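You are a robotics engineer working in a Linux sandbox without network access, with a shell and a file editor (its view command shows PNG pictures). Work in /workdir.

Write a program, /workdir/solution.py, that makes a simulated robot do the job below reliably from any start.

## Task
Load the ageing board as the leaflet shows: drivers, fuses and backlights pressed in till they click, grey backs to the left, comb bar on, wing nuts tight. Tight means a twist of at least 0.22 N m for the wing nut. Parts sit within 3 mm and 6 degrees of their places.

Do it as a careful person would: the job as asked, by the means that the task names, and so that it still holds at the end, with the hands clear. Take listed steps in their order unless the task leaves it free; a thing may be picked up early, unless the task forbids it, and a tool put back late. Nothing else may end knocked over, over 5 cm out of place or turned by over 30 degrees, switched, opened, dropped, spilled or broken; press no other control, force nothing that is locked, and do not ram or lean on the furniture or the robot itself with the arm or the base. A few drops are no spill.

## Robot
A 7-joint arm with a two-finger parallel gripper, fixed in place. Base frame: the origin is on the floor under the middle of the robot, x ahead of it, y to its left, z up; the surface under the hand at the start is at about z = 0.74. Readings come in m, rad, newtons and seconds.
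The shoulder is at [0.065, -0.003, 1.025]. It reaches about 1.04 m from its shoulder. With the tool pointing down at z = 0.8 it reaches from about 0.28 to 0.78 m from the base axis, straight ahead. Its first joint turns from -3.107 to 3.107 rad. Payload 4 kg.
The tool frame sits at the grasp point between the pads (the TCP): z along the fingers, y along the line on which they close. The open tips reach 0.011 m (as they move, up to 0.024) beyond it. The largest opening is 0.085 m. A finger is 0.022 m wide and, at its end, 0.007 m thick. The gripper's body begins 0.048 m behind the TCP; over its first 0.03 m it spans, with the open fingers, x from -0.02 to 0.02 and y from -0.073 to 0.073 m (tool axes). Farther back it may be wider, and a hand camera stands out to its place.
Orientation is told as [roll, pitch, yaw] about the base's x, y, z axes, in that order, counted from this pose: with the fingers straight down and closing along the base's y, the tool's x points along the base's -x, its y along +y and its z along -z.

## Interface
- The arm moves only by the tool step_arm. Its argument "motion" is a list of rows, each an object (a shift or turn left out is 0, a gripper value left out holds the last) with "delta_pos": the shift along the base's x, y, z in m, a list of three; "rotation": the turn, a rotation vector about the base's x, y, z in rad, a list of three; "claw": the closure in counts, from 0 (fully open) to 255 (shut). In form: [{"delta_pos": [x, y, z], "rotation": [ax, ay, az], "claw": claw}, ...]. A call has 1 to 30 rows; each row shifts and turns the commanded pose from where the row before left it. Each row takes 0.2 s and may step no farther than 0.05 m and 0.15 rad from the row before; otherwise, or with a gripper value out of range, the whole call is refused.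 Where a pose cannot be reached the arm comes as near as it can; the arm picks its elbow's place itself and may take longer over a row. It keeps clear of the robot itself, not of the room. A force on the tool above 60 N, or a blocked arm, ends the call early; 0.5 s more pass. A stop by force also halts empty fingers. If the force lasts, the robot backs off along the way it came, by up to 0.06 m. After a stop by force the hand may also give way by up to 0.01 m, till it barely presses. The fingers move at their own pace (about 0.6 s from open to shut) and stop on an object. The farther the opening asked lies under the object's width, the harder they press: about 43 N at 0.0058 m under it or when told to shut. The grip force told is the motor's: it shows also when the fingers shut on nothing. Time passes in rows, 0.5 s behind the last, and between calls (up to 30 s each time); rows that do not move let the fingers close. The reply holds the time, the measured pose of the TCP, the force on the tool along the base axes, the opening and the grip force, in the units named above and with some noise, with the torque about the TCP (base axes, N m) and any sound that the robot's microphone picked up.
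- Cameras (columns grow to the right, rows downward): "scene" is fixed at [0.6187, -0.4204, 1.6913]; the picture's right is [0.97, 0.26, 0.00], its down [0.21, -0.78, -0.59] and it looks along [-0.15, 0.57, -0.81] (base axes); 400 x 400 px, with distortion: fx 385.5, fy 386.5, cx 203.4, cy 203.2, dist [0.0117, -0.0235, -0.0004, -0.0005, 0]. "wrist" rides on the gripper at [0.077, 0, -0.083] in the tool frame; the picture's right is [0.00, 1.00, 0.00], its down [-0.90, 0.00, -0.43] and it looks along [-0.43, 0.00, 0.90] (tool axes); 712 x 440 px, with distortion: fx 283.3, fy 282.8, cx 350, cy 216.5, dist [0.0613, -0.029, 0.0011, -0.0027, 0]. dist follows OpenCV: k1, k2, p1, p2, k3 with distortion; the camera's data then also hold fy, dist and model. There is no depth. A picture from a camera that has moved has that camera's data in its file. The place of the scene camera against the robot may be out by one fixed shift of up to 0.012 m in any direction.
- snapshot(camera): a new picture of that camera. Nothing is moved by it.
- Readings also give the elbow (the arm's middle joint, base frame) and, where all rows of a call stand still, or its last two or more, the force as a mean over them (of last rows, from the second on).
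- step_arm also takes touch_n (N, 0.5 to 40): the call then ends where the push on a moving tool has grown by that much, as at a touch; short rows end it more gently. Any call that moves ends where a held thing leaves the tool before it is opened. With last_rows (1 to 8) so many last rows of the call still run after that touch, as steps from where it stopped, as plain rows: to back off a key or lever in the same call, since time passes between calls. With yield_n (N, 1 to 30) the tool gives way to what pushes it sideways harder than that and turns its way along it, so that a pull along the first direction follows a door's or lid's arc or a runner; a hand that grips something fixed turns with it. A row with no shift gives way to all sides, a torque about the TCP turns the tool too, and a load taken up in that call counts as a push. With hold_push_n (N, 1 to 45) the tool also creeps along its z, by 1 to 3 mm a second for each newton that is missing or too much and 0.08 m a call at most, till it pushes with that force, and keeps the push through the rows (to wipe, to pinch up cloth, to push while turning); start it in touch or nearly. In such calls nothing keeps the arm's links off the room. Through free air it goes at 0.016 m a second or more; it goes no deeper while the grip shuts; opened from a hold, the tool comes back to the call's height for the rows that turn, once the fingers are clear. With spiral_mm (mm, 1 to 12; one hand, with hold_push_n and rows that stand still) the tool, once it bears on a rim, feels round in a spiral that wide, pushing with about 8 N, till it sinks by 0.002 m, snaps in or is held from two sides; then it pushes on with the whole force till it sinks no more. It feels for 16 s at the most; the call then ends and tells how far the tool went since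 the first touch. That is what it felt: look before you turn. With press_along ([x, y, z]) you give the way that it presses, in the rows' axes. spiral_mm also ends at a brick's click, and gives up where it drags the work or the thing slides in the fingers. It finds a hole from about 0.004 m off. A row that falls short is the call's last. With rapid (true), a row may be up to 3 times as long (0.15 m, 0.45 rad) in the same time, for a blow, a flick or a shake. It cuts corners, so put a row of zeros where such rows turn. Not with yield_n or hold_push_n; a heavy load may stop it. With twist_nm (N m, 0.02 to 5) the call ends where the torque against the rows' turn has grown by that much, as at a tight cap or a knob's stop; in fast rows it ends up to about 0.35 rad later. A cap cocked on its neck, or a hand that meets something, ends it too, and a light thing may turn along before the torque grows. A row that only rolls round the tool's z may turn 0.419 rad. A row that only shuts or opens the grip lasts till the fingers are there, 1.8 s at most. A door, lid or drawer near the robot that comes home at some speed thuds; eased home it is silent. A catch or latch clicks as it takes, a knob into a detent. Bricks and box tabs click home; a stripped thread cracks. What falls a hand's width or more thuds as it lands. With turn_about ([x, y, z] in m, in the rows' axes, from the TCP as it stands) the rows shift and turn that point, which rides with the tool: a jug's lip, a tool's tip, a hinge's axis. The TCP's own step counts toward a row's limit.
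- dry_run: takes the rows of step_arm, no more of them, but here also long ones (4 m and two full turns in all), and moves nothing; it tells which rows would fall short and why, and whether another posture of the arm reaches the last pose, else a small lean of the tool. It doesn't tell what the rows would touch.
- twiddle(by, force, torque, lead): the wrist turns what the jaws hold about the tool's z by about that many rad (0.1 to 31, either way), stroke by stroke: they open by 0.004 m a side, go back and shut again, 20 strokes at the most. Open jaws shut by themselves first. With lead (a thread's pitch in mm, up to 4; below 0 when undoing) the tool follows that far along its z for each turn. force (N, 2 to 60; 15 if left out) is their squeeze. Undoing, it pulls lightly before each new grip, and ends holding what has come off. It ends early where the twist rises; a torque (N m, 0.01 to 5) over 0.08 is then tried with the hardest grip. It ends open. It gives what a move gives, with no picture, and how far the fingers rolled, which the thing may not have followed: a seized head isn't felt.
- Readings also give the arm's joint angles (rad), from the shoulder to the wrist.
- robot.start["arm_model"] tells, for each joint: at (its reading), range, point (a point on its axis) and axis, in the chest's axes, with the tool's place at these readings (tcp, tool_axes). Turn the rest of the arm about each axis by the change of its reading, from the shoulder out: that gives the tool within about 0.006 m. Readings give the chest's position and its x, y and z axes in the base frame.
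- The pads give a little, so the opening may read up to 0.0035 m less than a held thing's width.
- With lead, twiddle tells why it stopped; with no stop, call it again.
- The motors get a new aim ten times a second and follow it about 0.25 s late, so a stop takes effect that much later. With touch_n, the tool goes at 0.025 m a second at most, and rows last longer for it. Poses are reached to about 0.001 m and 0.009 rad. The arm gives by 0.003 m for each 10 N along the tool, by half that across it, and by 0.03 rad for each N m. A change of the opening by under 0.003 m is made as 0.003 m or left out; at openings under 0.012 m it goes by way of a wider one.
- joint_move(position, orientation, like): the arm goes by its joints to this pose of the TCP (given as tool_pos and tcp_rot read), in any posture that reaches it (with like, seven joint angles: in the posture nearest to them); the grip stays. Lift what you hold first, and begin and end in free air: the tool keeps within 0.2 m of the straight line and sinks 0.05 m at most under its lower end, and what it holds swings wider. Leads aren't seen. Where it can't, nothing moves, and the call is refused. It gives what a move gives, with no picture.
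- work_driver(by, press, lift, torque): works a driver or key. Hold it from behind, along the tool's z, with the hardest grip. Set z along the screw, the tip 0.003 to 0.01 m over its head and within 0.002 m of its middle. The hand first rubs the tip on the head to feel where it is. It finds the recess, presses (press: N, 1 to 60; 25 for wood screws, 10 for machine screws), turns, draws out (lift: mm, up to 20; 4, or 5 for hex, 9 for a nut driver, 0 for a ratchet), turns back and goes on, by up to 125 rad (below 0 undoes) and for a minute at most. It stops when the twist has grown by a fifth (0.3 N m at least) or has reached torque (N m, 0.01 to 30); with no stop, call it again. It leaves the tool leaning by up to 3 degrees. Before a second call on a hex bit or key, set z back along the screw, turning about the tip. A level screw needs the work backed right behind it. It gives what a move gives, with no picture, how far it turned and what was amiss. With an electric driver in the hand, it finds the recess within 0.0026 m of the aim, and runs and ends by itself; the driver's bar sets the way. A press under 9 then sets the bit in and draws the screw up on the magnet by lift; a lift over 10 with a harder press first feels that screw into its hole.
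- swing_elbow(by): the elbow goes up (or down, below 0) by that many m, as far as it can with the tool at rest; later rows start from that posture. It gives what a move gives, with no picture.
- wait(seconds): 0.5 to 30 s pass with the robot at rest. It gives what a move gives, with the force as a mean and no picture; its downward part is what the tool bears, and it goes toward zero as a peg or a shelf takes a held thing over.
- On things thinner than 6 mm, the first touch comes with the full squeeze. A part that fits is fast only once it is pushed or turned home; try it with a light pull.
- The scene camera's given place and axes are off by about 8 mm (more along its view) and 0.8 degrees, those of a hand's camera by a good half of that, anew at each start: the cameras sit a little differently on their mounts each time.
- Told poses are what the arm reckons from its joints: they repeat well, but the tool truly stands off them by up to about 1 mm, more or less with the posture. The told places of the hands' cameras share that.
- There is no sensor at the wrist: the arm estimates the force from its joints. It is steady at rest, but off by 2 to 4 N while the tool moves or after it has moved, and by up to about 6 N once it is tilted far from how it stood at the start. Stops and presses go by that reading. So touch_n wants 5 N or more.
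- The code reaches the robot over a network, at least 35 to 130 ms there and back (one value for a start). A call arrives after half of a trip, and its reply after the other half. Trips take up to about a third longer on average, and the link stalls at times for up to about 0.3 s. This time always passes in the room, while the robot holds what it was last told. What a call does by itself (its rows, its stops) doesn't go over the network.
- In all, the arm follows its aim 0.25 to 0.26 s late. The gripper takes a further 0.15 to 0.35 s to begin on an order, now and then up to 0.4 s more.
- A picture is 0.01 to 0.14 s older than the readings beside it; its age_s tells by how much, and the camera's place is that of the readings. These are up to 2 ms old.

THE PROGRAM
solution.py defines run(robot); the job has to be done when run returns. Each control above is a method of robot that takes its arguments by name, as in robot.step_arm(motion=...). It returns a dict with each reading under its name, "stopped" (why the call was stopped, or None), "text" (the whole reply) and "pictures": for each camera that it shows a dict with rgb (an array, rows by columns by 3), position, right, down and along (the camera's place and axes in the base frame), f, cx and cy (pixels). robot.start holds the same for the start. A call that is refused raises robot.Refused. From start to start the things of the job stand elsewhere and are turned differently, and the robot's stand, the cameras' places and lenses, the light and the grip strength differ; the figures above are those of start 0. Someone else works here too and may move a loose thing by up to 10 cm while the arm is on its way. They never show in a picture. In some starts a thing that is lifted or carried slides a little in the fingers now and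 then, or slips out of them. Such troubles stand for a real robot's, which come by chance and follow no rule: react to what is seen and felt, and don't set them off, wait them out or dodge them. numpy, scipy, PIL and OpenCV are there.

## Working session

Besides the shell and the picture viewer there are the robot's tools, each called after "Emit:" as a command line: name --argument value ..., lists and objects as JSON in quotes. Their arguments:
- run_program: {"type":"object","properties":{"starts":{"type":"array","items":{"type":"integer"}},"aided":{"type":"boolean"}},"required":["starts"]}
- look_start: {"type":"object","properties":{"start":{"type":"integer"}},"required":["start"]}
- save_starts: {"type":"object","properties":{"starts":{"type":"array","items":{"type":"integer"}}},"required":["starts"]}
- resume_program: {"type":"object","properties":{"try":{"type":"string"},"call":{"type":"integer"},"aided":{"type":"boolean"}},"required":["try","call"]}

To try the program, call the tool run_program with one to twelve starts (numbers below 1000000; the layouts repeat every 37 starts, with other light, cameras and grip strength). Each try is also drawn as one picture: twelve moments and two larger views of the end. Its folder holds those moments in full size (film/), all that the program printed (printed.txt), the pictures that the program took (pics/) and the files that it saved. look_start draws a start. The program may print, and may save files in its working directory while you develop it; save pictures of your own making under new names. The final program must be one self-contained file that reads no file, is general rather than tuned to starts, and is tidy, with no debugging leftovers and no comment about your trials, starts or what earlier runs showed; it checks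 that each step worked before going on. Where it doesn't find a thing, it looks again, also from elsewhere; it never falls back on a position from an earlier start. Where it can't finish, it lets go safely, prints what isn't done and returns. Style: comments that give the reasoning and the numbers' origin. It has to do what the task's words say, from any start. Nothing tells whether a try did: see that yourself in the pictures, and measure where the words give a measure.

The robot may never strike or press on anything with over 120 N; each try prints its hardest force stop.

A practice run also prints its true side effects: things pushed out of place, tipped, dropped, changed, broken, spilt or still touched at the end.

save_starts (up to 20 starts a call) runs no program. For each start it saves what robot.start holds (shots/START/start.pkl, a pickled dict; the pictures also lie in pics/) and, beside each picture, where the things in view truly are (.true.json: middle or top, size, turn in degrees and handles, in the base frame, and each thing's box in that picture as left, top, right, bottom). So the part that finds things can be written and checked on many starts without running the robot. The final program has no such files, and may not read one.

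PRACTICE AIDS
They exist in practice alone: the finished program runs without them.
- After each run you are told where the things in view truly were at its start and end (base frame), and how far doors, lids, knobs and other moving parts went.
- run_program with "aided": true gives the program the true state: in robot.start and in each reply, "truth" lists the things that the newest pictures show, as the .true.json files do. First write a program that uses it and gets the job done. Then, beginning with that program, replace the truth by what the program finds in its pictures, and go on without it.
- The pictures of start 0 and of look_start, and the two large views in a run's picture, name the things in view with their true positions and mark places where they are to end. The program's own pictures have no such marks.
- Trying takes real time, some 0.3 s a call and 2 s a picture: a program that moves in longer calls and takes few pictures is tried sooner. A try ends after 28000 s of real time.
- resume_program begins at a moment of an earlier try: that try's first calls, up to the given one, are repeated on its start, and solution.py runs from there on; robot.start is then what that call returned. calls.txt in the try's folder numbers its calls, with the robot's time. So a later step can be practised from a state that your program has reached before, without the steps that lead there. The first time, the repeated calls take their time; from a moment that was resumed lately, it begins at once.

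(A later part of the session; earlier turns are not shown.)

```bash
cd /workdir && cat src/10_geom.py src/30_arm.py
```

```text
import contextlib
import functools
import itertools
from collections import namedtuple

import cv2
import numpy as np
from scipy.spatial import ConvexHull
from scipy.spatial.transform import Rotation

MM = 1e-3
DEG = np.pi / 180
EX, EY, UP = np.eye(3)


class Trouble(Exception):
    """A step did not come out as it should."""


# ---------------------------------------------------------------- geometry

def turn(vector):
    """The rotation matrix of a rotation vector."""
    return cv2.Rodrigues(np.asarray(vector, float))[0]


def turn_between(a, b):
    """The rotation vector (base axes) that takes orientation a to orientation b."""
    return Rotation.from_matrix(b @ a.T).as_rotvec()


def turn_onto(a, b):
    """The smallest rotation vector that takes direction a to direction b."""
    across = np.cross(a, b)
    return unit(across) * np.arctan2(np.linalg.norm(across), a @ b)


def unit(v):
    return np.asarray(v, float) / (np.linalg.norm(v) + 1e-12)


def level(v):
    """The horizontal unit vector under v."""
    return unit([v[0], v[1], 0.0])


def heading(angle):
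    return np.array([np.cos(angle), np.sin(angle), 0.0])


def bearing(v):
    return float(np.arctan2(v[1], v[0]))


def span(v):
    """The horizontal length of v, or of each row of v."""
    return np.linalg.norm(np.asarray(v)[..., :2], axis=-1)


def wrap(angle):
    return (angle + np.pi) % (2 * np.pi) - np.pi


def mm(*lengths):
    return np.array(lengths, float) * MM


class Pose:
    """A rigid frame: origin p and axes R (columns). pose(x) maps points out of the frame."""

    def __init__(self, p=(0, 0, 0), R=np.eye(3)):
        self.p, self.R = np.array(p, float), np.array(R, float)
        self.x, self.y, self.z = self.R.T

    def __call__(self, points):
        return np.asarray(points, float) @ self.R.T + self.p

    def __matmul__(self, other):
        return Pose(self(other.p), self.R @ other.R)

    def inv(self):
        return Pose(-self.R.T @ self.p, self.R.T)

    def shifted(self, d):
        return Pose(self.p + d, self.R)

    def raised(self, height):
        return self.shifted(UP * height)

    def nudged(self, x):
        """Shifted by x[:3] and turned by x[3:6] about its origin, both in the outer axes."""
        return Pose(self.p + x[:3], turn(x[3:6]) @ self.R)

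    def turned(self, vector, about):
        R = turn(vector)
        return Pose(about + R @ (self.p - about), R @ self.R)

    @property
    def tilt(self):
        return np.arccos(np.clip(self.z[2], -1, 1))


def flat_pose(p, yaw=0.0):
    return Pose(p, turn(UP * yaw))


def pose_with(R, local, point):
    """The pose with axes R whose own point `local` lies at `point`."""
    return Pose(point - R @ local, R)


def box(xs, ys, zs):
    """The corners of a box whose limits are given in mm."""
    return mm(*itertools.product(xs, ys, zs))


def rod(x, y, zs, radius):
    """The corners of an upright 24-sided prism that stands for a cylinder (mm)."""
    return mm(*[(x + radius * np.cos(a), y + radius * np.sin(a), z) for z in zs for a in np.arange(24) * np.pi / 12])


class Boxes:
    """Oriented boxes, as arrays of their middles, axes and half sizes."""

    def __init__(self, p, R, half):
        self.p, self.R, self.half = p, R, half

    @staticmethod
    def around(*solids):
        """One box along the frame's axes round each list of corners."""
        low, high = (np.array([f(s, axis=0) for s in solids]).reshape(-1, 3) for f in (np.min, np.max))
        return Boxes((low + high) / 2, np.tile(np.eye(3), (len(solids), 1, 1)), (high - low) / 2)

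    @staticmethod
    def join(sets):
        sets = [Boxes.around(), *sets]
        return Boxes(*(np.concatenate([getattr(s, name) for s in sets]) for name in ("p", "R", "half")))

    def __add__(self, other):
        return Boxes.join([self, other])

    def __getitem__(self, index):
        return Boxes(self.p[index], self.R[index], self.half[index])

    def at(self, pose):
        return Boxes(pose(self.p), pose.R @ self.R, self.half)

    def grown(self, margin):
        return Boxes(self.p, self.R, self.half + margin)

    def extent(self):
        """Half sizes along the outer axes."""
        return np.einsum("nij,nj->ni", np.abs(self.R), self.half)

    def corners(self):
        signs = np.array(list(itertools.product((-1, 1), repeat=3)))
        return self.p[:, None] + np.einsum("nij,nkj->nki", self.R, signs * self.half[:, None])

    def planes(self):
        """For each box six rows (normal, offset); inside, normal . point + offset < 0 for all."""
        normals = np.concatenate([self.R, -self.R], axis=2).transpose(0, 2, 1)
        offsets = -np.einsum("nki,ni->nk", normals, self.p) - np.tile(self.half, 2)
        return list(np.concatenate([normals, offsets[..., None]], axis=2))

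    def holds(self, points):
        local = np.einsum("nij,mni->mnj", self.R, points[:, None] - self.p)
        return (np.abs(local) < self.half).all(2).any(1)

    def meets(self, other):
        """Whether any two boxes of the two sets overlap (separating axis test)."""
        i, j = np.nonzero((np.abs(self.p[:, None] - other.p) < self.extent()[:, None] + other.extent()).all(2))
        A, B = self.R[i].transpose(0, 2, 1), other.R[j].transpose(0, 2, 1)
        axes = np.concatenate([A, B, np.cross(A[:, :, None], B[:, None]).reshape(-1, 9, 3)], axis=1)
        apart = np.abs(axes @ (self.p[i] - other.p[j])[..., None])
        room = np.abs(axes @ self.R[i]) @ self.half[i, :, None] + np.abs(axes @ other.R[j]) @ other.half[j, :, None]
        return bool((apart <= room + 1e-9).all(1).any())


# ---------------------------------------------------------------- the arm

TOOL_DOWN = np.diag([-1.0, 1.0, -1.0])      # the tool's axes at roll = pitch = yaw = 0
DOWN = [0.0, 0.0, -1.0]
FULL_OPEN = 0.0853
WRIST = 0.31                                # from the TCP back to where the wrist bends (arm_model)
CAMERA = np.array([0.077, 0.0, -0.083])     # the hand camera's place in the tool frame


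def tip_reach(width):
    """How far the finger tips stand beyond the TCP. The fingers swing on 57.5 mm links, which
    gives the stated 11 mm when open and 24 mm when shut."""
    return np.sqrt(0.0575 ** 2 - (width / 2 - 0.0056) ** 2) - 0.033


@functools.lru_cache(maxsize=256)
def hand_boxes(width):
    """The hand in the tool frame: pads, two steps for the slanting links behind each, the upper
    links; then the gripper's body, the wrist, the camera, and the arm's own camera housing."""
    y, tip = width / 2 / MM, tip_reach(width) / MM
    fingers = [box((-x, x), (s * (y + inner), s * (y + outer)), (back, front)) for s in (-1, 1)
               for x, inner, outer, back, front in ((11, 0, 7.5, tip - 38, tip), (13.5, 3, 16, tip - 26, tip - 16),
                                                    (13.5, 3, 25, tip - 38, tip - 26), (20, 1, 34, -48, tip - 38))]
    return Boxes.around(*fingers, box((-20, 20), (-73, 73), (-78, -48)), box((-50, 50), (-50, 50), (-360, -76)),
                        box((40, 105), (-28, 28), (-112, -57)), box((40, 86), (-45, 45), (-190, -135)))


def hand_axes(side, lean=0.0):
    """Tool axes with the camera on the level side `side`; lean > 0 swings the fingers that way."""
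    x = level(side)
    y = np.cross(-UP, x)
    return turn(y * lean) @ np.column_stack([x, y, -UP])


def rising(tool):
    """The steepest way up that slides along the pads' faces."""
    return unit(UP - tool.y[2] * tool.y)


def backed(tool, distance):
    return tool.shifted(distance * rising(tool))


def stance(pose):
    """The yaw and lean of hand_axes that come nearest to the pose, and the turn left over."""
    side = level(np.cross(pose.y, -UP))
    lean = np.arctan2(pose.z @ side, -pose.z[2])
    return bearing(side), lean, hand_axes(side, lean).T @ pose.R


def sweep(a, b, step=0.03, swing=0.12):
    """Poses on the way from a to b. The wrist goes round the base on an arc, and the hand yaws
    the way round that keeps its camera from passing the robot's side, where the last joint ends."""
    ends = []
    for pose in (a, b):
        yaw, lean, rest = stance(pose)
        wrist = pose.p - WRIST * pose.z
        ends.append([span(wrist), bearing(wrist), pose.p[2], wrap(yaw - bearing(wrist)), lean,
                     *Rotation.from_matrix(rest).as_rotvec()])

    def poses(count):
        for radius, out, z, yaw, lean, *rest in np.linspace(*ends, count + 1):
            R = hand_axes(heading(out + yaw), lean) @ turn(rest)
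            yield Pose([*(radius * heading(out) + WRIST * R[:, 2])[:2], z], R)

    trial = list(poses(10))
    pace = max(max(np.linalg.norm(q.p - p.p) / step, np.linalg.norm(turn_between(p.R, q.R)) / swing)
               for p, q in zip(trial, trial[1:]))
    return list(poses(int(10 * pace) + 1))


class Kinematics:
    """The arm's joints, from the model that the robot gives at the start."""

    def __init__(self, start):
        model = start["arm_model"]
        chest = Pose(start["chest position"], np.array(start["chest axes"]).T)
        self.zero = np.array(model["at"])
        self.low, self.high = np.array(model["range"]).T
        self.points, self.axes = chest(model["point"]), np.array(model["axis"]) @ chest.R.T
        self.tool = chest @ Pose(model["tcp"], np.array(model["tool_axes"]).T)

    def forward(self, q):
        """The tool's pose, and a point on each joint's axis with that axis."""
        R, p = np.eye(3), np.zeros(3)
        points, axes = np.empty((7, 3)), np.empty((7, 3))
        for k in range(7):
            points[k], axes[k] = R @ self.points[k] + p, R @ self.axes[k]
            R = R @ turn(self.axes[k] * (q[k] - self.zero[k]))
            p = points[k] - R @ self.points[k]
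        return Pose(p, R) @ self.tool, points, axes

    def solve(self, goal, seed, margin=0.12):
        """Joint angles near `seed` that reach the goal with the elbow up, or None."""
        q = np.array(seed, float)
        low, high = self.low + margin, self.high - margin
        low[3] += 0.25          # a nearly straight elbow cannot follow small corrections
        for _ in range(40):
            tool, points, axes = self.forward(q)
            miss = np.concatenate([goal.p - tool.p, 0.3 * cv2.Rodrigues(goal.R @ tool.R.T)[0][:, 0]])
            J = np.vstack([np.cross(axes, tool.p - points).T, 0.3 * axes.T])
            over = np.clip(q, low, high) - q
            pull = np.where(over != 0, 0.3, 0.0)
            pull[2] += 2e-5     # the third joint swings the elbow out, and is best left at 0
            want = np.where(over != 0, over, -q)
            step = np.linalg.solve(J.T @ J + np.diag(pull + 2e-4), J.T @ miss + pull * want)
            q += step * min(1, 0.4 / (np.abs(step).max() + 1e-9))
            if np.abs(step).max() < 4e-3:
                break
        ok = np.linalg.norm(miss) < 2e-3 and np.abs(over).max() < 0.03 and abs(q[2]) < 1.1
        return q if ok else None

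    def posture(self, goal):
        """The elbow-up posture that reaches the goal, or None. It is found by leaning the hand
        over from straight down, so that the wrist never has to flip."""
        yaw, lean, rest = stance(goal)
        wrist = goal.p - WRIST * goal.z
        if not 0.24 < np.linalg.norm(wrist - self.points[1]) < 0.73:    # upper arm 0.42, forearm 0.314
            return None
        q = np.array([bearing(wrist), 0.5, 0, 1.5, 0, 1.1, 0])
        tool, _, axes = self.forward(q)
        q[6] = np.arctan2(np.cross(tool.x, heading(yaw)) @ axes[6], tool.x @ heading(yaw))
        for share in np.linspace(0, 1, 1 + int(np.ceil(abs(lean) / 0.2))) if abs(lean) > 0.01 else (1.0,):
            R = hand_axes(heading(yaw), share * lean) @ rest
            q = self.solve(Pose(wrist + WRIST * R[:, 2], R), q)
            if q is None:
                return None
        return q

    def forearm(self, q):
        """A box round the arm from the elbow to the wrist."""
        elbow, wrist = self.forward(q)[1][[3, 5]]
        length = np.linalg.norm(wrist - elbow) / MM
        return Boxes.around(box((-50, 50), (-50, 50), (0, length))).at(Pose(elbow, turn(turn_onto(UP, wrist - elbow))))

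    @staticmethod
    def strain(q):
        """Grows as the elbow swings out or straightens and as the wrist nears its limits."""
        return (q[2] ** 2 + 0.05 * (q[4] ** 2 + q[6] ** 2) + 2 * max(abs(q[6]) - 2.4, 0)
                + 2 * max(abs(q[5]) - 1.7, 0) + 2 * max(0.7 - q[3], 0) + 2 * max(q[3] - 2.25, 0))


class Arm:
    """Moves by poses instead of rows, and keeps the last readings and the sounds heard.

    The arm follows its commanded pose with a dead band of 1 mm and 0.009 rad. Rows are counted
    from that commanded pose, so it is tracked here as `aim`; counting from the measured pose
    would add the dead band twice.
    """

    STILL = {"delta_pos": [0.0, 0.0, 0.0]}
    GIVE = 0.46 * MM        # how far the aim lies past the tool for each newton of a downward push

    def __init__(self, robot):
        self.robot, self.reply = robot, robot.start
        self.kinematics = Kinematics(robot.start)
        self.aim, self.sounds = self.pose, ""

    @property
    def pose(self):
        return Pose(self.reply["tool_pos"],
                    Rotation.from_euler("xyz", self.reply["tcp_rot"]).as_matrix() @ TOOL_DOWN)

    @property
    def width(self):
        return self.reply["width"]

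    @property
    def force(self):
        return np.array(self.reply.get("mean force", self.reply["contact_force"]))

    def call(self, name, **arguments):
        try:
            self.reply = getattr(self.robot, name)(**arguments)
        except self.robot.Refused as refusal:
            raise Trouble(f"{name} was refused: {refusal}") from None
        self.sounds += str(self.reply.get("heard", ""))
        return self.reply["stopped"]

    def rows(self, rows, **options):
        """Runs rows in as many calls as they need. Returns why it stopped early, or None."""
        for k in range(0, len(rows), 30):
            for row in rows[k:k + 30]:
                self.aim = self.aim.nudged(row.get("delta_pos", [0.0] * 3) + row.get("rotation", [0.0] * 3))
            stopped = self.call("step_arm", motion=rows[k:k + 30], **options)
            if stopped:
                return stopped
        return None

    def path(self, poses, step=0.048, swing=0.148):
        """Rows from the commanded pose through the given poses in straight lines."""
        rows, last = [], self.aim
        for pose in poses:
            shift, rotation = pose.p - last.p, turn_between(last.R, pose.R)
            n = int(max(np.linalg.norm(shift) / step, np.linalg.norm(rotation) / swing)) + 1
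            rows += [{"delta_pos": (shift / n).tolist(), "rotation": (rotation / n).tolist()}] * n
            last = pose
        return rows

    def move(self, *poses, step=0.048, opening=None):
        """A move through free air."""
        rows = self.path(poses, step) + [self.STILL] * 3       # the arm takes a second to settle
        if opening is not None:
            rows[0] = dict(rows[0], claw=self.claw(opening))
        stopped = self.rows(rows)
        off = np.concatenate([self.pose.p - self.aim.p, turn_between(self.aim.R, self.pose.R)])
        if stopped:
            self.aim = self.pose
            raise Trouble(f"a move was stopped: {stopped}")
        # Beyond the dead band the commanded pose is not where it was thought to be.
        if np.linalg.norm(off[:3]) > 2.5 * MM or np.linalg.norm(off[3:]) > 0.025:
            self.aim = self.pose
        else:
            self.aim = self.aim.nudged(0.2 * off)

    def lower(self, z, touch, way=UP):
        """Goes down along the line `way` to the height z, or till it meets `touch` newtons. Returns by
        how much it stayed above z."""
        def level_with(height):
            return self.aim.shifted(way * (height - self.aim.p[2]) / way[2])

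        if self.rows(self.path([level_with(z)], 4 * MM), touch_n=touch):
            self.aim = level_with(self.pose.p[2])
        return self.pose.p[2] - z

    def press(self, force, rows=(STILL,) * 5, **options):
        """Pushes straight down through the rows. Returns why it stopped early, or None.
        A spiral leaves the aim where the tool is."""
        stopped = self.rows(list(rows), hold_push_n=force, press_along=DOWN, **options)
        base = self.pose if options else self.aim
        self.aim = base.raised(self.pose.p[2] - self.GIVE * self.force[2] - base.p[2])
        return stopped

    @staticmethod
    def roll_rows(angle, pace):
        n = int(abs(angle) / pace) + 1
        return [{"rotation": [0.0, 0.0, angle / n]}] * n

    def roll(self, angle, pace=0.14, **options):
        """Turns about the upright by `pace` rad a row. Returns why it stopped early, or None."""
        stopped = self.rows(self.roll_rows(angle, pace), **options)
        if stopped:
            self.aim = self.pose
        return stopped

    def ease_off(self):
        """Takes the push away without pulling. Up to 4 N may be the reading's own error."""
        for _ in range(3):
            if self.force[2] > 4:
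                self.rows(self.path([self.aim.raised(self.GIVE * (self.force[2] - 2))], 6 * MM) + [self.STILL] * 2)

    def joint_move(self, pose):
        angles = Rotation.from_matrix(pose.R @ TOOL_DOWN).as_euler("xyz")
        self.call("joint_move", position=pose.p.tolist(), orientation=angles.tolist(),
                  like=self.kinematics.posture(pose).tolist())
        self.aim = self.pose

    @staticmethod
    def claw(opening):
        return int(np.clip(round((FULL_OPEN - opening) * 3000), 0, 255))    # 3 counts to the mm

    def grip(self, opening):
        self.rows([{"claw": self.claw(opening)}, self.STILL])
```

```bash
cd /workdir && cat src/20_fit.py src/40_things.py
```

```text
# ---------------------------------------------------------------- pictures and model fitting

class View:
    """One picture, freed of lens distortion, with its camera and the hand's boxes at that time."""

    def __init__(self, picture, hand, gain, mount):
        self.f = np.array([picture["f"], picture.get("fy", picture["f"])], float)
        self.c = np.array([picture["cx"], picture["cy"]], float)
        rgb = np.asarray(picture["rgb"], np.float32)[:, :, :3] * np.float32(gain)
        self.shape = rgb.shape[:2]
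        K = np.array([[self.f[0], 0, self.c[0]], [0, self.f[1], self.c[1]], [0, 0, 1]])
        maps = cv2.initUndistortRectifyMap(K, np.array(picture.get("dist", np.zeros(5)), float), None, K,
                                           self.shape[::-1], cv2.CV_32FC1)
        self.rgb = cv2.GaussianBlur(cv2.remap(rgb, *maps, cv2.INTER_CUBIC, borderMode=cv2.BORDER_REPLICATE),
                                    (0, 0), 0.6)
        self.filled = cv2.remap(np.ones(self.shape, np.uint8), *maps, cv2.INTER_NEAREST)
        axes = np.column_stack([picture["right"], picture["down"], picture["along"]])
        self.told = Pose(picture["position"], Rotation.from_matrix(axes).as_matrix())
        self.pose, self.hand = self.told @ mount, hand

    def lens(self, points):
        """Pixels of points in the camera's frame."""
        return points[..., :2] / np.maximum(points[..., 2:], 1e-3) * self.f + self.c

    def pixels(self, points):
        return self.lens(self.pose.inv()(points))

    def sample(self, px, image, how=cv2.INTER_LINEAR):
        """The image's values at a table of pixels; 0 outside the picture."""
        px = np.clip(px, -9, 9999).astype(np.float32)
        return cv2.remap(image, px[..., 0], px[..., 1], how)

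    def sees(self, px):
        return self.sample(px[None], self.filled, cv2.INTER_NEAREST)[0] > 0

    def paint(self, image, solids, value, rim=0):
        """Fills the outline of each convex solid with `value`, and 2 px either side of it with `rim`."""
        for corners in solids:
            seen = self.pose.inv()(corners)
            front, back = seen[seen[:, 2] > 0.01], seen[seen[:, 2] <= 0.01]
            if len(front):
                cuts = [a + (b - a) * (a[2] - 0.01) / (a[2] - b[2]) for a in front for b in back]
                hull = cv2.convexHull(np.rint(self.lens(np.vstack([front, *cuts]))).astype(np.int32))
                cv2.fillConvexPoly(image, hull, value)
                cv2.polylines(image, [hull], True, rim, 4)


# What tells a solid from its surroundings: weights on red, green and blue whose sum is higher
# inside. ANY takes whatever change of colour is the strongest, LINE a thin bright line.
DARK, GREENER, REDDER = np.array([[-0.25, -0.5, -0.25], [-0.5, 1, -0.5], [1, -1, 0]])
PALER, LINE, ANY = np.array([[0.6, 0.2, 0.2], [0.4, 0.3, 0.3], [0, 0, 0]])


class Model:
    """The edges of a thing, made from convex solids given as (corners, contrast)."""

    def __init__(self, solids):
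        edges, self.planes = [], []
        for corners, contrast in solids:
            hull = ConvexHull(corners)
            normals = hull.equations[:, :3]
            # Shrunk a little, so that a solid does not hide its own edges.
            self.planes.append(np.unique(hull.equations.round(6), axis=0) + [0, 0, 0, 0.15 * MM])
            for face, k in np.ndindex(*hull.neighbors.shape):
                other = hull.neighbors[face, k]
                if face < other and normals[face] @ normals[other] < 0.999:
                    a, b = corners[np.delete(hull.simplices[face], k)]
                    if (b - a) @ np.cross(normals[face], normals[other]) < 0:
                        a, b = b, a         # anticlockwise round the first face
                    edges.append((a, b - a, normals[face], normals[other], contrast))
        self.start, self.run, self.first, self.second, self.contrast = map(np.array, zip(*edges))
        # Sharp edges between two faces in view show too, but with no known sign.
        self.crease = ((self.first * self.second).sum(1) < 0.3) & ~self.contrast.any(1)

    def outline(self, view, pose, screens, spacing):
        """Points on the edges that the view shows, with their directions and contrasts."""
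        eye = pose.inv()(view.pose.p)
        first, second = (((eye - self.start) * normals).sum(1) > 0 for normals in (self.first, self.second))
        shown = np.nonzero((first != second) | (first & self.crease))[0]
        sight = self.start[shown] + self.run[shown] / 2 - eye
        lengths = np.linalg.norm(np.cross(self.run[shown], sight), axis=1) / (sight ** 2).sum(1) * view.f[0]
        ends = np.cumsum(lengths)
        at = np.arange(spacing / 2, ends[-1], spacing)
        k = np.searchsorted(ends, at)
        share, edge = 1 - (ends[k] - at) / lengths[k], shown[k]
        points = self.start[edge] + share[:, None] * self.run[edge]
        # Blur rounds a corner, so the last 1.5 px of a long edge are left out.
        keep = (np.minimum(share, 1 - share) * lengths[k] > 1.5) | (lengths[k] < 8)
        keep &= ~blocked(eye, points, self.planes)
        keep &= ~blocked(view.pose.p, pose(points), (view.hand + screens).planes())
        run = self.run[edge] * np.where(first[edge], 1, -1)[:, None]
        return points[keep], run[keep], self.contrast[edge[keep]]


def blocked(eye, points, solids):
    """Which points are hidden from the eye by convex solids, each given by its planes."""
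    if not solids:
        return np.zeros(len(points), bool)
    planes, starts = np.vstack(solids), np.cumsum([0] + [len(s) for s in solids[:-1]])
    rate = (points - eye) @ planes[:, :3].T + 1e-12
    cut = -(planes[:, :3] @ eye + planes[:, 3]) / rate
    enters = np.maximum.reduceat(np.where(rate < 0, cut, -np.inf), starts, axis=1)
    leaves = np.minimum.reduceat(np.where(rate > 0, cut, np.inf), starts, axis=1)
    return ((enters < leaves) & (enters > 0) & (enters < 1)).any(1)


def find_edges(view, model, pose, screens, reach, spacing):
    """Looks up to `reach` px across the model's outline for the edge that belongs there.

    Returns the outline points where one was found, with their normals and the edges' pixels,
    and the number of outline points in view.
    """
    points, run, weights = model.outline(view, pose, screens, spacing)
    px = view.pixels(pose(points))
    along = view.pixels(pose(points + 1e-3 * run)) - px
    along /= np.linalg.norm(along, axis=1, keepdims=True) + 1e-12
    normal = np.column_stack([-along[:, 1], along[:, 0]])
    ok = view.sees(px + (reach + 2) * normal) & view.sees(px - (reach + 2) * normal) if len(px) else []
    points, weights, px, along, normal = (a[ok] for a in (points, weights, px, along, normal))
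    if not len(px):
        return (points, normal, px), 0
    steps = np.arange(-reach - 2, reach + 2.01, 0.5)
    across = px[:, None] + steps[None, :, None] * normal[:, None]
    colour = np.mean([view.sample(across + s * along[:, None], view.rgb) for s in (-1, 0, 1)], axis=0)
    drop = (colour[:, 2:-6] + colour[:, 3:-5] - colour[:, 5:-3] - colour[:, 6:-2]) / 3
    ridge = colour[:, 4:-4] - (colour[:, 1:-7] + colour[:, 7:-1]) / 2
    score = np.einsum("nsc,nc->ns", np.where((weights == LINE).all(1)[:, None, None], ridge, drop), weights)
    score = np.where(weights.any(1)[:, None], score, np.linalg.norm(drop, axis=2) / np.sqrt(2))
    steps = steps[4:-4]
    peak = np.zeros_like(score)
    peak[:, 1:-1] = score[:, 1:-1] * ((score[:, 1:-1] >= score[:, :-2]) & (score[:, 1:-1] > score[:, 2:]))
    # Of several edges the nearer one wins, unless the other is much the stronger.
    best = np.clip(np.argmax(np.sqrt(np.maximum(peak, 0)) * (1 - 0.5 * (steps / reach) ** 2), axis=1),
                   1, len(steps) - 2)
    n = np.arange(len(px))
    before, top, after = score[n, best - 1], score[n, best], score[n, best + 1]
    offset = steps[best] + 0.25 * np.clip((before - after) / np.minimum(before - 2 * top + after, -1e-6), -1, 1)
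    ok = peak[n, best] > 4      # grey levels per px; the grain stays under 3
    return (points[ok], normal[ok], (px + offset[:, None] * normal)[ok]), len(px)


def fit(views, model, place, sigma, reaches, screens=Boxes.around(), spacing=3.0):
    """Fits the numbers x of place(x, k), the model's pose for view k, to the pictures' edges.

    sigma is how far each number is expected to lie from 0; `screens` may hide the model.
    Returns x and the share of the visible outline that ends within 1 px of an edge.
    """
    sigma = np.asarray(sigma, float)
    x, share = np.zeros(len(sigma)), 0.0
    for reach in reaches:
        found = [find_edges(v, model, place(x, k), screens, reach, spacing) for k, v in enumerate(views)]

        def misses(x):
            return np.concatenate([((views[k].pixels(place(x, k)(points)) - edge) * normal).sum(1)
                                   for k, ((points, normal, edge), _) in enumerate(found)])

        miss = misses(x)
        if len(miss) < 8:
            return x, 0.0
        slope = np.column_stack([(misses(x + d) - miss) / 0.01 for d in np.diag(sigma * 0.01)])
        step = np.zeros(len(x))
        for scale in np.geomspace(reach / 2, max(reach / 8, 0.4), 6):
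            # Cauchy weights drop edges that belong to something else. Neighbouring points
            # share their errors, so each counts as if good to 1 px only.
            weight = 1 / (1 + ((miss + slope @ step) / scale) ** 2)
            step = -np.linalg.solve(slope.T @ (slope * weight[:, None]) + np.eye(len(x)),
                                    slope.T @ (miss * weight) + x / sigma)
        x = x + step * sigma
        share = (np.abs(miss + slope @ step) < 1).sum() / sum(n for _, n in found)
    return x, share


def fit_pose(views, model, guess, shift, swing, reaches, pivot=np.zeros(3), axes=np.eye(3), **options):
    """Fits a model's pose. It is expected within `shift` (mm) of the guess along the given axes,
    and within `swing` (degrees) about them, turning on the model's point `pivot`."""
    about = guess(pivot)

    def place(x, _=None):
        return guess.turned(axes @ x[3:], about).shifted(axes @ x[:3])

    x, share = fit(views, model, place, np.concatenate([mm(*shift), np.multiply(swing, DEG)]), reaches, **options)
    return place(x), share


# ---------------------------------------------------------------- the things of the job
# All sizes are in mm, measured in the hand camera's pictures by fitting these same models.
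# A fixture's frame lies in the middle of its top, with x to the right and y away from the robot.

COLOURS = ("white", "green", "orange")      # the leaflet's order
ZONES = (-78, 0, 78)
CARD_SOCKETS = [x + dx for x in ZONES for dx in (-26, 0, 26)]
STUDS = (-140, 140)
BOARD_HEIGHT, PLATE_HEIGHT = 21.5, 4        # of the tops over the table
SOCKET_HEIGHT, STUD_HEIGHT = 10, 106
PITCH = 1.25 * MM                           # of the studs' M8 thread


def centred(x, y, half_x, half_y, zs):
    return box((x - half_x, x + half_x), (y - half_y, y + half_y), zs)


class Fixture:
    """A thing that stays put: its model, the box it stands on, and the boxes of what stands on that."""

    def __init__(self, marks, base, fittings):
        self.model, self.base, self.fittings = Model(marks), Boxes.around(base), Boxes.around(*fittings)


SOCKETS = ([centred(x - 17, -37, 11.3, 3.15, (0, SOCKET_HEIGHT)) for x in ZONES]
           + [centred(x + 19, -37, 10.5, 2.85, (0, SOCKET_HEIGHT)) for x in ZONES]
           + [centred(x, 23, 4.1, 13.3, (0, SOCKET_HEIGHT)) for x in CARD_SOCKETS])
STRIPES = [centred(x, -9.1, 37, 3.1, (-0.02, 0)) for x in ZONES]
PRINT = centred(0, 0, 150, 60, (-0.02, 0))
BOARD = Fixture([(s, DARK) for s in SOCKETS] + [(PRINT, GREENER)]
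                + [(centred(x, -5, 37.25, 50.9, (-0.02, 0)), LINE) for x in ZONES],
                centred(0, 0, 159, 65, (-BOARD_HEIGHT, 0)),
                SOCKETS + [rod(x, 18, (0, STUD_HEIGHT), 4) for x in STUDS]
                + [centred(x, 0, 10, 40, (-BOARD_HEIGHT, -15)) for x in (-166, 166)])      # its feet

PLATE_TOP, RACK_TOP = centred(0, 0, 87.85, 107.3, (-PLATE_HEIGHT, 0)), centred(0, 0, 97.8, 111.8, (-PLATE_HEIGHT, 0))
FUSE_HOLDERS, TUBE_PLACES = [(x, -30.6) for x in (-55, 0, 55)], [(x, 74.4) for x in (-40, 40)]
CARD_HOLDERS = list(itertools.product((65, 0, -65), (-75, 0, 75)))
PLATE = Fixture([(PLATE_TOP, REDDER)], PLATE_TOP,
                [centred(x, y, 11.8, 3.7, (0, 10)) for x in (-55, 0, 55) for y in (18, -30.6)]
                + [rod(x, -77.5, (0, 5), 3.5) for x in (-40, 40)]                           # pegs
                + [rod(x, y, (0, 2), 4) for x in (-80, 80) for y in (-99, 99)])             # screws
RACK = Fixture([(RACK_TOP, REDDER)], RACK_TOP,
               [centred(x, y, 5.2, 22.7, (0, 24.5)) for x, y in CARD_HOLDERS]
               + [rod(x, y, (0, 2), 4) for x in (-90, 90) for y in (-104, 104)])

# The leaflet is an A3 panel that leans back by 30 degrees on a flat foot. Its frame lies on the
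# table under the middle of its lower edge.
PANEL = Boxes.around(box((-211, 211), (0, 300), (-6, 0))).at(Pose(mm(0, 0, 5), turn(EX * 60 * DEG)))
LEAFLET = Model([(PANEL.corners()[0], PALER)])
LEAFLET_BOXES = PANEL + Boxes.around(box((-211, 211), (0, 200), (0, 6)))


def skin(solids, count=240):
    """Points spread evenly over the surfaces of convex solids, and the normals there."""
    hulls = [ConvexHull(solid) for solid in solids]
    faces = np.vstack([hull.points[hull.simplices] for hull in hulls])
    areas = np.cumsum(np.linalg.norm(np.cross(faces[:, 1] - faces[:, 0], faces[:, 2] - faces[:, 0]), axis=1))
    k = np.searchsorted(areas, (np.arange(count) + 0.5) / count * areas[-1])
    shares = np.random.default_rng(0).dirichlet((1, 1, 1), count)
    return np.einsum("nk,nki->ni", shares, faces[k]), np.vstack([hull.equations[:, :3] for hull in hulls])[k]


class Kind:
    """A kind of part. Its frame has the origin under its foot, z up as it is fitted, x its long way.

    body, blade: convex solids. The body has the part's colour; the blade, if any, goes into a socket.
    grips: (axis to close along, width, point to hold, how far the pads may reach past that point).
    spare_grips: more of them, good only for moving the part about.
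    rests: the turns from upright (rotation vectors in degrees) in which it can lie on a flat top.
    twins: the number of turns about z that leave it the same.
    slant: how far from its z the hand may point when it is fitted, in degrees.
    play: how far it can lean in its holder, in degrees.
    """

    def __init__(self, name, body, blade, grips, rests, twins, slant, play=0, spare_grips=()):
        self.name, self.slant, self.play, solids = name, slant * DEG, play, body + blade
        self.clicks, (self.skin, self.normals) = bool(blade), skin(body)
        self.model, self.boxes = Model([(s, ANY) for s in solids]), Boxes.around(*solids)
        self.corners = np.vstack(solids)
        self.middle = (self.corners.min(0) + self.corners.max(0)) / 2
        self.radius = np.linalg.norm(self.corners - self.middle, axis=1).max()
        self.grips, self.spare_grips = ([(axis, width * MM, mm(*point), bite * MM) for axis, width, point, bite in some]
                                        for some in (grips, spare_grips))
        self.rests = [turn(np.multiply(r, DEG)) for r in rests]
        self.lies = self.rests + [np.eye(3)] * ((0, 0, 0) not in rests)       # a holder keeps it upright
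        self.twins = [flat_pose((0, 0, 0), a) for a in np.arange(twins) * 2 * np.pi / twins]

    def resting(self, R, point):
        """The pose with axes R that has its middle over `point` and its lowest corner level with it."""
        return pose_with(R, self.middle, point - UP * ((self.corners - self.middle) @ R[2]).min())

    def lying(self, point, yaw):
        """The part at rest over the point, in each way that it can lie and at each turn from `yaw` on."""
        step = 90 if self.radius > 0.03 else 20       # a long part's direction is plain to see
        return [self.resting(turn(UP * (yaw + more * DEG)) @ R, point) for R in self.lies
                for more in range(0, 360 // len(self.twins) if abs(R[2, 2]) > 0.99 else 360, step)]


WING = [(8.1, 2.4), (12.15, 3.3), (18.8, 13.1), (17.6, 20.2), (12.3, 20.2), (6.9, 11.65)]
DRIVER = Kind("driver", [centred(0, 0, 11.8, 6.75, (8.1, 29.8))], [centred(0, 0, 8, 0.6, (0, 8.1))],
              [(EX, 24, (0, 0, 20), 9), (EY, 14, (0, 0, 20), 9), (UP, 30, (0, 0, 15), 6)],
              [(90, 0, 0), (0, 90, 0), (180, 0, 0)], twins=2, slant=60, spare_grips=[(UP, 21.7, (0, 0, 19), 3)])
FUSE = Kind("fuse", [centred(0, 0, 9.5, 2.5, (7, 20))], [centred(0, 0, 7.3, 0.4, (0, 7))],
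            [(EY, 5, (0, 0, 15.5), 5.5), (EX, 19, (0, 0, 14.5), 4)],
            [(90, 0, 0), (0, 90, 0), (180, 0, 0)], twins=2, slant=60, play=8, spare_grips=[(UP, 20, (0, 0, 10), 3)])
# A backlight's grey back is on its +y side; its tab is 5 mm off the middle, so it has no twin.
CARD = Kind("backlight", [centred(0, 0, 19, 1.5, (8, 85))], [centred(5, 0, 10, 0.6, (0, 8))],
            [(EY, 3, (5, 0, 76), 7), (EX, 38, (0, 0, 76), 8)],
            [(90, 0, 0), (-90, 0, 0)], twins=1, slant=75, play=2,
            spare_grips=[(EX, 38, (0, 0, z), 7) for z in (46, 17)]
            + [(EY, 3, (x, 0, z), 5) for x in (-13, 13) for z in (76, 46, 17)])
TUBE = Kind("spacer tube", [rod(0, 0, (0, 82), 9)], [], [(EX, 18, (0, 0, 72), 8)],
            [(0, 0, 0), (90, 0, 0)], twins=12, slant=75, spare_grips=[(EX, 18, (0, 0, z), 7) for z in (41, 10)])
BAR = Kind("comb bar", [centred(0, 0, 153, 12, (0, 14))], [], [(EY, 24, (0, 0, 10.5), 3.5)],
           [(0, 0, 0)], twins=2, slant=25)
NUT = Kind("wing nut", [rod(0, 0, (0, 10.4), 8)] + [mm(*[(s * x, y, z) for x, z in WING for y in (-2, 2)])
                                                     for s in (-1, 1)], [],
           [(EX, 37.6, (0, 0, 13.5), 8)],
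           [(0, 0, 0), (90, 0, 0), (121.4, 0, 0), (180, 0, 0)], twins=2, slant=3, spare_grips=[(EY, 16, (0, 0, 5), 4)])


class Part:
    """One part. Its pose is None while its place is not known, and while it is in the hand."""

    def __init__(self, kind, colour, pose=None):
        self.kind, self.colour, self.pose = kind, colour, pose
        self.likely = None          # the pose to look for it in first
        self.fitted = False
        self.measured = False       # in depth, by several pictures; else its holder gave the pose

    def doubt(self, likely):
        """The part has to be looked for before it is handled again."""
        self.pose, self.likely = None, likely

    @property
    def colours(self):
        return {self.colour, "white"} if self.kind is CARD else {self.colour}      # grey counts as white

    @property
    def middle(self):
        return self.pose(self.kind.middle)


class Slot:
    """A place on the board: the pose of the part that is home there, and the height (mm) of the
    socket or stud at which the part's foot first meets it."""

    def __init__(self, name, kind, colour, place, mouth, yaw=0.0):
        self.name, self.kind, self.colour = name, kind, colour
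        self.pose, self.depth = flat_pose(mm(*place), yaw), (mouth - place[2]) * MM


def leaflet_steps(zone_colours):
    """The slots in the leaflet's order. In each zone the driver is on the left and the fuse on the
    right; a backlight turned by 90 degrees has its grey back to the left."""
    zones = [(colour, ZONES[zone_colours.index(colour)]) for colour in COLOURS]
    ends = list(zip(("left", "right"), STUDS))
    return ([Slot(f"{c} driver", DRIVER, c, (x - 17, -38, 2), SOCKET_HEIGHT) for c, x in zones]
            + [Slot(f"fuse of the {c} zone", FUSE, "purple", (x + 19, -38, 3), SOCKET_HEIGHT) for c, x in zones]
            + [Slot(f"{c} backlight {k + 1}", CARD, c, (x + 26 * (k - 1), 18, 2), SOCKET_HEIGHT, 90 * DEG)
               for c, x in zones for k in range(3)]
            + [Slot(f"{end} spacer tube", TUBE, "white", (x, 18, 0), STUD_HEIGHT) for end, x in ends]
            + [Slot("comb bar", BAR, "blue", (0, 18, 82), STUD_HEIGHT)]
            + [Slot(f"{end} wing nut", NUT, "white", (x, 18, 96), STUD_HEIGHT) for end, x in ends])
```

```bash
cd /workdir && cat src/50_bench.py
```

```text
# ---------------------------------------------------------------- what is where

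# Colours after balancing a picture so that the table top shows as TABLE_COLOUR.
TABLE_COLOUR, BROWN, PRINT_GREEN = np.array([[46, 100, 88], [128, 104, 82], [50, 118, 72]], float)
PAINTS = {"white": (1, 1, 1), "green": (0.48, 1, 0.48), "orange": (1, 0.6, 0.16),
          "purple": (0.62, 0.36, 1), "blue": (0.25, 0.45, 1)}


def colour_scores(rgb):
    """How near each colour is in hue to each of PAINTS, as cosines."""
    rgb = np.asarray(rgb) / (np.linalg.norm(rgb, axis=-1, keepdims=True) + 1e-6)
    return rgb @ np.array([unit(paint) for paint in PAINTS.values()]).T


def lamp_colour(rgb):
    return COLOURS[colour_scores(rgb)[:3].argmax()]


def colour_at(views, points, screens=Boxes.around()):
    """The median colour of some points over the views that show them; black if none does."""
    seen = []
    for view in views:
        px = view.pixels(points)
        shown = view.sees(px) & ~blocked(view.pose.p, points, (view.hand + screens).planes())
        seen.extend(view.sample(px[None], view.rgb)[0][shown])
    return np.median(seen, axis=0) if seen else np.zeros(3)


def disc(diameter):
    return cv2.getStructuringElement(cv2.MORPH_ELLIPSE, (int(diameter) | 1,) * 2)


def grid(frame, half_x, half_y, cell):
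    """A table of points on the frame's level plane."""
    x, y = np.meshgrid(np.arange(-half_x, half_x, cell), np.arange(-half_y, half_y, cell))
    return frame(np.dstack([x, y, 0 * x]))


def coverage(views, points, test):
    """For each point the share of the views showing it in which its colour passes the test."""
    passed, shown = np.zeros((2, *points.shape[:2]), np.float32)
    for view in views:
        clear = view.filled.copy()
        view.paint(clear, view.hand.corners(), 0)
        px = view.pixels(points)
        clear = view.sample(px, clear, cv2.INTER_NEAREST)
        passed += clear * test(*view.sample(px, view.rgb).transpose(2, 0, 1))
        shown += clear
    return passed / np.maximum(shown, 1)


def find_patch(cover, points, inside, outside, yaws):
    """Slides and turns a stencil over the map, for the most cover inside and the least outside.

    inside and outside are lists of solids seen from above. Returns the stencil's pose and the
    mean cover inside less that outside.
    """
    step, best = points[0, 1] - points[0, 0], (-1.0, None)
    cell, size = np.linalg.norm(step), np.abs(np.vstack(outside)).max() * 1.42
    x, y = np.meshgrid(*[np.arange(-int(size / cell), int(size / cell) + 1) * cell] * 2)
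    spots = np.column_stack([x.ravel(), y.ravel(), 0 * x.ravel()])
    for yaw in yaws:
        inner, outer = (Boxes.around(*solids).grown(UP).at(flat_pose((0, 0, 0), yaw - bearing(step))).holds(spots)
                        for solids in (inside, outside))
        outer &= ~inner
        stencil = (inner / inner.sum() - outer / outer.sum()).reshape(x.shape).astype(np.float32)
        _, score, _, (col, row) = cv2.minMaxLoc(cv2.filter2D(cover, -1, stencil, borderType=cv2.BORDER_CONSTANT))
        if score > best[0]:
            best = score, flat_pose(points[row, col], yaw)
    return best[1], best[0]


def with_rim(solid):
    """A solid's corners pushed 20 mm outwards."""
    return solid + np.sign(solid) * 20 * MM


class Bench:
    """The places of the fixtures and the parts, and the specks: small cells in which something
    lies that has not been recognised yet."""

    CELL = 2 * MM
    STRANGE = 26        # grey levels; a bare top's grain and mottling stay under this

    def __init__(self):
        self.table = 0.74       # the task's figure, until the board has been measured
        self.board = self.plate = self.rack = self.leaflet = None
        self.parts, self.zone_colours = [], ()
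        self.specks, self.speck_colours = np.zeros((0, 3)), np.zeros(0, int)
        self.rim = None         # the table's edge, as rows (normal, offset)

    # Finding the fixtures.

    def find_board(self, views):
        """The print is greener than the table and has less blue in it."""
        points = grid(flat_pose([*views[0].pose.p[:2], self.table + BOARD_HEIGHT * MM]), 0.8, 0.8, 5 * MM)
        cover = coverage(views, points, lambda r, g, b: (g > 1.2 * r) & (b < 0.76 * g))
        guess, score = find_patch(cover, points, [PRINT], [with_rim(PRINT)], np.arange(0, 180, 3) * DEG)
        if score < 0.35:
            return False
        fits = [fit_pose(views, BOARD.model, guess @ flat_pose((0, 0, 0), yaw), (10, 10, 4), (0.3, 0.3, 3),
                         (8, 6, 4, 3, 2)) for yaw in (0, np.pi)]
        self.board, share = max(fits, key=lambda f: f[1])
        return share > 0.4

    def find_surroundings(self, views):
        """The table's edge, the two brown plates and the leaflet, which stand about square to the board."""
        points = grid(flat_pose([*self.board.p[:2], self.table], bearing(self.board.x)), 0.8, 0.5, 4 * MM)
        teal = coverage(views, points, lambda r, g, b: (g > 1.3 * r) & (b > 0.7 * g) & (g > 30)) > 0.7
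        _, patches = cv2.connectedComponents(cv2.morphologyEx(teal.astype(np.uint8), cv2.MORPH_OPEN, disc(5)))
        self.rim = ConvexHull(points[patches == np.bincount(patches[patches > 0]).argmax(), :2]).equations
        inland = self.inland(points) > 0.01
        yaws = bearing(self.board.x) + np.arange(-24, 25, 3) * DEG
        brown = inland * coverage(views, points, lambda r, g, b: (r > 1.08 * g) & (g > 1.05 * b))
        purple = coverage(views, points + 15 * MM * UP, lambda r, g, b: (b > 1.5 * g) & (r > 1.2 * g))
        plates = []
        for _ in range(2):
            pose, score = find_patch(brown, points, [PLATE_TOP], [with_rim(PLATE_TOP)], yaws)
            if score < 0.3:
                return False
            near = span(points - pose.p) < 0.16
            brown[near] = 0
            plates.append((purple[near].sum(), pose))
        (_, self.rack), (_, self.plate) = sorted(plates, key=lambda p: p[0])       # the fuses are on the plate
        pale = inland * coverage(views, points, lambda r, g, b: (r > 0.8 * g) & (b > 0.8 * g))
        self.leaflet, score = find_patch(pale, points, [box((-211, 211), (0, 60), (0, 1))],
                                         [box((-241, 241), (-30, 30), (0, 1))], yaws)
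        return score > 0.3 and self.fit_surroundings(views, (16, 12, 8, 5, 3))

    def fit_surroundings(self, views, reaches):
        shares = []
        for name, model, z in (("plate", PLATE.model, PLATE_HEIGHT), ("rack", RACK.model, PLATE_HEIGHT),
                               ("leaflet", LEAFLET, 0)):
            guess = getattr(self, name)
            pose, share = fit_pose(views, model, guess.raised(self.table + z * MM - guess.p[2]),
                                   (15, 15, 0.5), (0.05, 0.05, 4), reaches, spacing=6)
            setattr(self, name, pose)
            shares.append(share)
        return min(shares) > 0.1

    def calibrate(self, views, height_error):
        """Fits the board's pose together with the true seat of the camera on the hand, which is
        some 5 mm and half a degree from the told one. Returns that correction."""
        def place(x, k):
            # Moving the camera comes to the same as moving the board the other way.
            return views[k].pose @ (views[k].told @ Pose().nudged(x[:6])).inv() @ self.board.nudged(x[6:])

        sigma = [*mm(6, 6, 6), 0.01, 0.01, 0.01, *mm(10, 10, height_error), 0.002, 0.002, 0.03]
        x, share = fit(views, BOARD.model, place, sigma, (12, 10, 8, 6, 4, 3, 2, 2), spacing=6)
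        if share < 0.5:
            raise Trouble("the board does not look the same from all sides")
        self.board, mount = self.board.nudged(x[6:]), Pose().nudged(x[:6])
        self.table = self.board.p[2] - BOARD_HEIGHT * MM
        for view in views:
            view.pose = view.told @ mount
        return mount

    def take_stock(self, views):
        """Reads the zones' colours, and lists the parts. Those in holders are placed by their holders."""
        stripes = [colour_scores(colour_at(views, self.board(mm(*[(x + d, -9.1, 0) for d in (-20, 0, 20)]))))
                   for x in ZONES]
        order = max(itertools.permutations(range(3)), key=lambda o: sum(s[k] for s, k in zip(stripes, o)))
        self.zone_colours = [COLOURS[k] for k in order]
        self.parts = [Part(FUSE, "purple", self.plate @ flat_pose(mm(x, y - 1, 3))) for x, y in FUSE_HOLDERS]
        self.parts += [Part(TUBE, "white", self.plate @ flat_pose(mm(x, y, 0))) for x, y in TUBE_PLACES]
        cards = [Part(CARD, None, self.rack @ flat_pose(mm(x, y, 0), 90 * DEG)) for x, y in CARD_HOLDERS]
        screens = Boxes.join(CARD.boxes.at(card.pose) for card in cards)
        for card in cards:
            # The front is more colourful than the grey back, or, if it is white, half as bright again.
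            faces = [colour_at(views, card.pose(mm(*[(x, y, 70) for x in (-8, 0, 8)])), screens) for y in (-2, 2)]
            front = np.argmax([face.max() + np.ptp(face) for face in faces])
            card.colour, card.pose = lamp_colour(faces[front]), card.pose @ flat_pose((0, 0, 0), front * np.pi)
        self.parts += cards + [Part(BAR, "blue")] + [Part(DRIVER, colour) for colour in COLOURS[::-1]]
        self.parts += [Part(NUT, "white") for _ in STUDS]

    # The room that things take up.

    def inland(self, points):
        """How far inside the table's edge each point lies."""
        return -(points[..., :2] @ self.rim[:, :2].T + self.rim[:, 2]).max(-1)

    def tops(self):
        """The boxes that parts can lie on."""
        return Boxes.join([PLATE.base.at(self.plate), RACK.base.at(self.rack), BOARD.base.at(self.board)])

    def height_under(self, points):
        """The height of the table, plate or board under each point."""
        heights, tops = np.full(len(points), self.table), self.tops()
        for k, pose in enumerate((self.plate, self.rack, self.board)):
            heights[tops[[k]].grown(UP).holds(points)] = pose.p[2]
        return heights

    def under(self, point):
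        return np.append(point[:2], self.height_under(point[None]))

    def known(self, but=None):
        """The boxes of everything recognised that stands on the tops, but for one part."""
        return Boxes.join([BOARD.fittings.at(self.board), PLATE.fittings.at(self.plate), RACK.fittings.at(self.rack),
                           LEAFLET_BOXES.at(self.leaflet)]
                          + [p.kind.boxes.at(p.pose) for p in self.parts if p is not but and p.pose])

    def obstacles(self, but=None, margin=1.5 * MM):
        """What the hand must keep out of. A speck counts as 16 mm high, like a lying nut."""
        ground = Boxes.around(box((-2000, 2000), (-2000, 2000), (-50, 0))).at(flat_pose(UP * self.table))
        if self.leaflet is None:
            return ground.grown(UP * 0.28)      # until the leaflet is found, it may be anywhere
        low = self.specks[self.specks[:, 2] < self.table + 0.01]        # those on the board are mostly glare
        specks = Boxes(low + 8 * MM * UP, np.tile(np.eye(3), (len(low), 1, 1)), np.tile(mm(1, 1, 8), (len(low), 1)))
        return (ground + self.tops()).grown(0.3 * MM) + (self.known(but) + specks).grown(margin)

    # Finding loose things.

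    def strangeness(self, view, px, covers):
        """For a table of pixels: how far the view's colour there is from that of the bare top in any
        light (NaN where `covers` are in the way), that colour, and whether the top is the board's print."""
        top = view.filled.copy()
        view.paint(top, self.tops().corners()[:2], 2, rim=4)
        view.paint(top, self.tops().corners()[2:], 0)
        view.paint(top, [self.board(PRINT)], 3)
        view.paint(top, (covers + view.hand).corners(), 0)
        top = view.sample(px, top * view.filled, cv2.INTER_NEAREST)
        rgb = view.sample(px, view.rgb)
        off = [np.linalg.norm(rgb - np.clip(rgb @ bare / (bare @ bare), 0, 1.35)[..., None] * bare, axis=2)
               for bare in (TABLE_COLOUR, BROWN, PRINT_GREEN)]       # shadows darken without limit
        # An edge of a brown plate shows a mixture of the two colours.
        return np.choose(top, [np.nan, *off, np.abs(rgb @ unit(np.cross(TABLE_COLOUR, BROWN)))]), rgb, top == 3

    def evidence(self, view, part):
        """A picture of the evidence for the part: 1 where its colour shows and no known thing accounts for
        that, -1 where a bare top shows, and in between where the part could be behind something."""
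        image, px = np.full(view.shape, -1, np.float32), np.dstack(np.indices(view.shape)[::-1])
        view.paint(image, self.known().corners(), -0.3, rim=-0.3)
        for colour in sorted(part.colours, key="white".__ne__):
            covers = [p.kind.boxes.at(p.pose) for p in self.parts if p.pose and colour in p.colours]
            covers += [Boxes.around(s).at(self.board) for s, c in zip(STRIPES, self.zone_colours) if c == colour]
            covers += [BOARD.fittings[len(SOCKETS):].at(self.board)] * (colour == "white")
            off, rgb, _ = self.strangeness(view, px, Boxes.join(covers + [LEAFLET_BOXES.at(self.leaflet)]))
            image[np.isnan(off) & (image < 0)] = 0
            image[(off > self.STRANGE) & (colour_scores(rgb).argmax(-1) == list(PAINTS).index(colour))] = 1
        return cv2.GaussianBlur(image, (0, 0), 1)

    def tumbled(self, views, part, point):
        """Poses at any tilt, best first, in which the part's body covers the most evidence in all views.
        Each starts in a spot near the point that shows the part's colour from all sides, and climbs
        from there by random steps."""
        kind, chance = part.kind, np.random.default_rng(0)
        images = [self.evidence(view, part) for view in views]
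        spots = (grid(flat_pose([*point[:2], self.table]), 0.11, 0.11, 3 * MM).reshape(-1, 1, 3)
                 + np.arange(0, 0.12, 3 * MM)[:, None] * UP)
        odds = np.mean([view.sample(view.pixels(spots), image) for view, image in zip(views, images)], axis=0)
        odds *= (odds > 0.5) & (self.inland(spots) > 0) & (spots[..., 2] >= self.height_under(spots[:, 0])[:, None])
        if np.count_nonzero(odds) < 4:
            return []

        def covered(p, R):
            points, normals = p[:, None] + (kind.skin - kind.middle) @ R.swapaxes(1, 2), kind.normals @ R.swapaxes(1, 2)
            return sum((np.maximum(normals @ unit(view.pose.p - point), 0)
                        * view.sample(view.pixels(points), image)).sum(1) for view, image in zip(views, images))

        p = chance.choice(spots.reshape(-1, 3), 240, p=(odds ** 6).ravel() / (odds ** 6).sum())
        R = Rotation.from_quat(chance.normal(size=(len(p), 4))).as_matrix()
        score = covered(p, R)
        for scale in np.geomspace(1, 0.05, 200):
            step = scale * chance.normal(size=(len(p), 6)) * chance.random((len(p), 1))
            q, S = p + 0.4 * kind.radius * step[:, :3], Rotation.from_rotvec(step[:, 3:]).as_matrix() @ R
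            new = covered(q, S)
            gain = new > score
            p[gain], R[gain], score[gain] = q[gain], S[gain], new[gain]
        return [pose_with(R[k], kind.middle, p[k]) for k in np.argsort(-score)]

    def map_specks(self, views, frame, half_x, half_y):
        """Renews the specks in a rectangle. Glare wanders from view to view and things do not,
        so a cell holds something only if it looks strange in over two thirds of the views of it."""
        points = grid(frame, half_x, half_y, self.CELL)
        points[..., 2] = self.height_under(points.reshape(-1, 3)).reshape(points.shape[:2])
        covers = self.known() + Boxes.around(*STRIPES).at(self.board)
        off, rgb, on_print = map(np.array, zip(*(self.strangeness(view, view.pixels(points + 7 * MM * UP), covers)
                                                 for view in views)))
        off[on_print != (points[..., 2] > self.table + 15 * MM)] = np.nan
        count = (~np.isnan(off)).sum(0)
        seen = (count >= 2) & (self.inland(points) > 25 * MM)
        pick = np.argsort(off, axis=0)[(count // 3,) + tuple(np.indices(count.shape))]       # NaN sorts last
        off = np.where(seen, np.take_along_axis(off, pick[None], 0)[0], 0).astype(np.float32)
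        # What glare is left is wider than any part.
        strange = cv2.morphologyEx(off, cv2.MORPH_TOPHAT, disc(48 * MM / self.CELL)) > self.STRANGE
        rows, cols = (2 * k for k in np.nonzero(strange[::2, ::2]))
        cells = np.rint((frame.inv()(self.specks)[:, :2] + [half_x, half_y]) / self.CELL).astype(int)
        within = ((cells >= 0) & (cells < seen.shape[::-1])).all(1)
        self.keep_specks(~(within & seen[cells[:, 1] * within, cells[:, 0] * within]))
        self.specks = np.vstack([self.specks, points[rows, cols]])
        self.speck_colours = np.append(self.speck_colours, colour_scores(rgb[pick[rows, cols], rows, cols]).argmax(1))

    def keep_specks(self, which):
        self.specks, self.speck_colours = self.specks[which], self.speck_colours[which]

    def enter(self, part, pose):
        """Notes where a part is. The specks on it and in a 7 mm fringe of blur are explained by it."""
        part.pose, part.measured = pose, True
        self.keep_specks(~part.kind.boxes.at(pose).grown(7 * MM).holds(self.specks + 7 * MM * UP))

    def heaps(self, part):
        """Groups of specks that have the part's colour and are no wider than it, the fullest first."""
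        left = self.specks[np.isin(self.speck_colours, [list(PAINTS).index(c) for c in part.colours])]
        heaps = []
        while len(left):
            near = span(left[:, None] - left) < part.kind.radius + 3 * MM
            middle = left[near[near.sum(1).argmax()]].mean(0)
            taken = span(left - middle) < part.kind.radius + 5 * MM
            heaps.append(left[taken])
            left = left[~taken]
        return [heap for heap in heaps if len(heap) >= 3]

    def free_spots(self, part):
        """Four places on the bare table with the most room round them, near the part and where
        the arm moves most freely, 0.58 m from its base."""
        points = grid(flat_pose(UP * self.table), 0.8, 0.8, 0.02).reshape(-1, 3)
        points = points[(np.abs(span(points) - 0.58) < 0.18) & (self.inland(points) > part.kind.radius + 0.03)]
        things = (self.known(part) + self.tops())
        room = np.linalg.norm(np.maximum(np.abs(np.einsum("nij,mni->mnj", things.R, points[:, None] - things.p))
                                         - things.half, 0), axis=2).min(1)
        room = np.minimum(room, span(points[:, None] - self.specks).min(1, initial=1)) - part.kind.radius
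        worth = np.minimum(room, 0.07) - 0.15 * np.abs(span(points) - 0.58) - 0.04 * span(points - part.middle)
        spots = []
        for k in np.argsort(-worth):
            if room[k] > 0.015 and len(spots) < 4 and all(span(points[k] - spot) > 0.08 for spot in spots):
                spots.append(points[k])
        return spots
```

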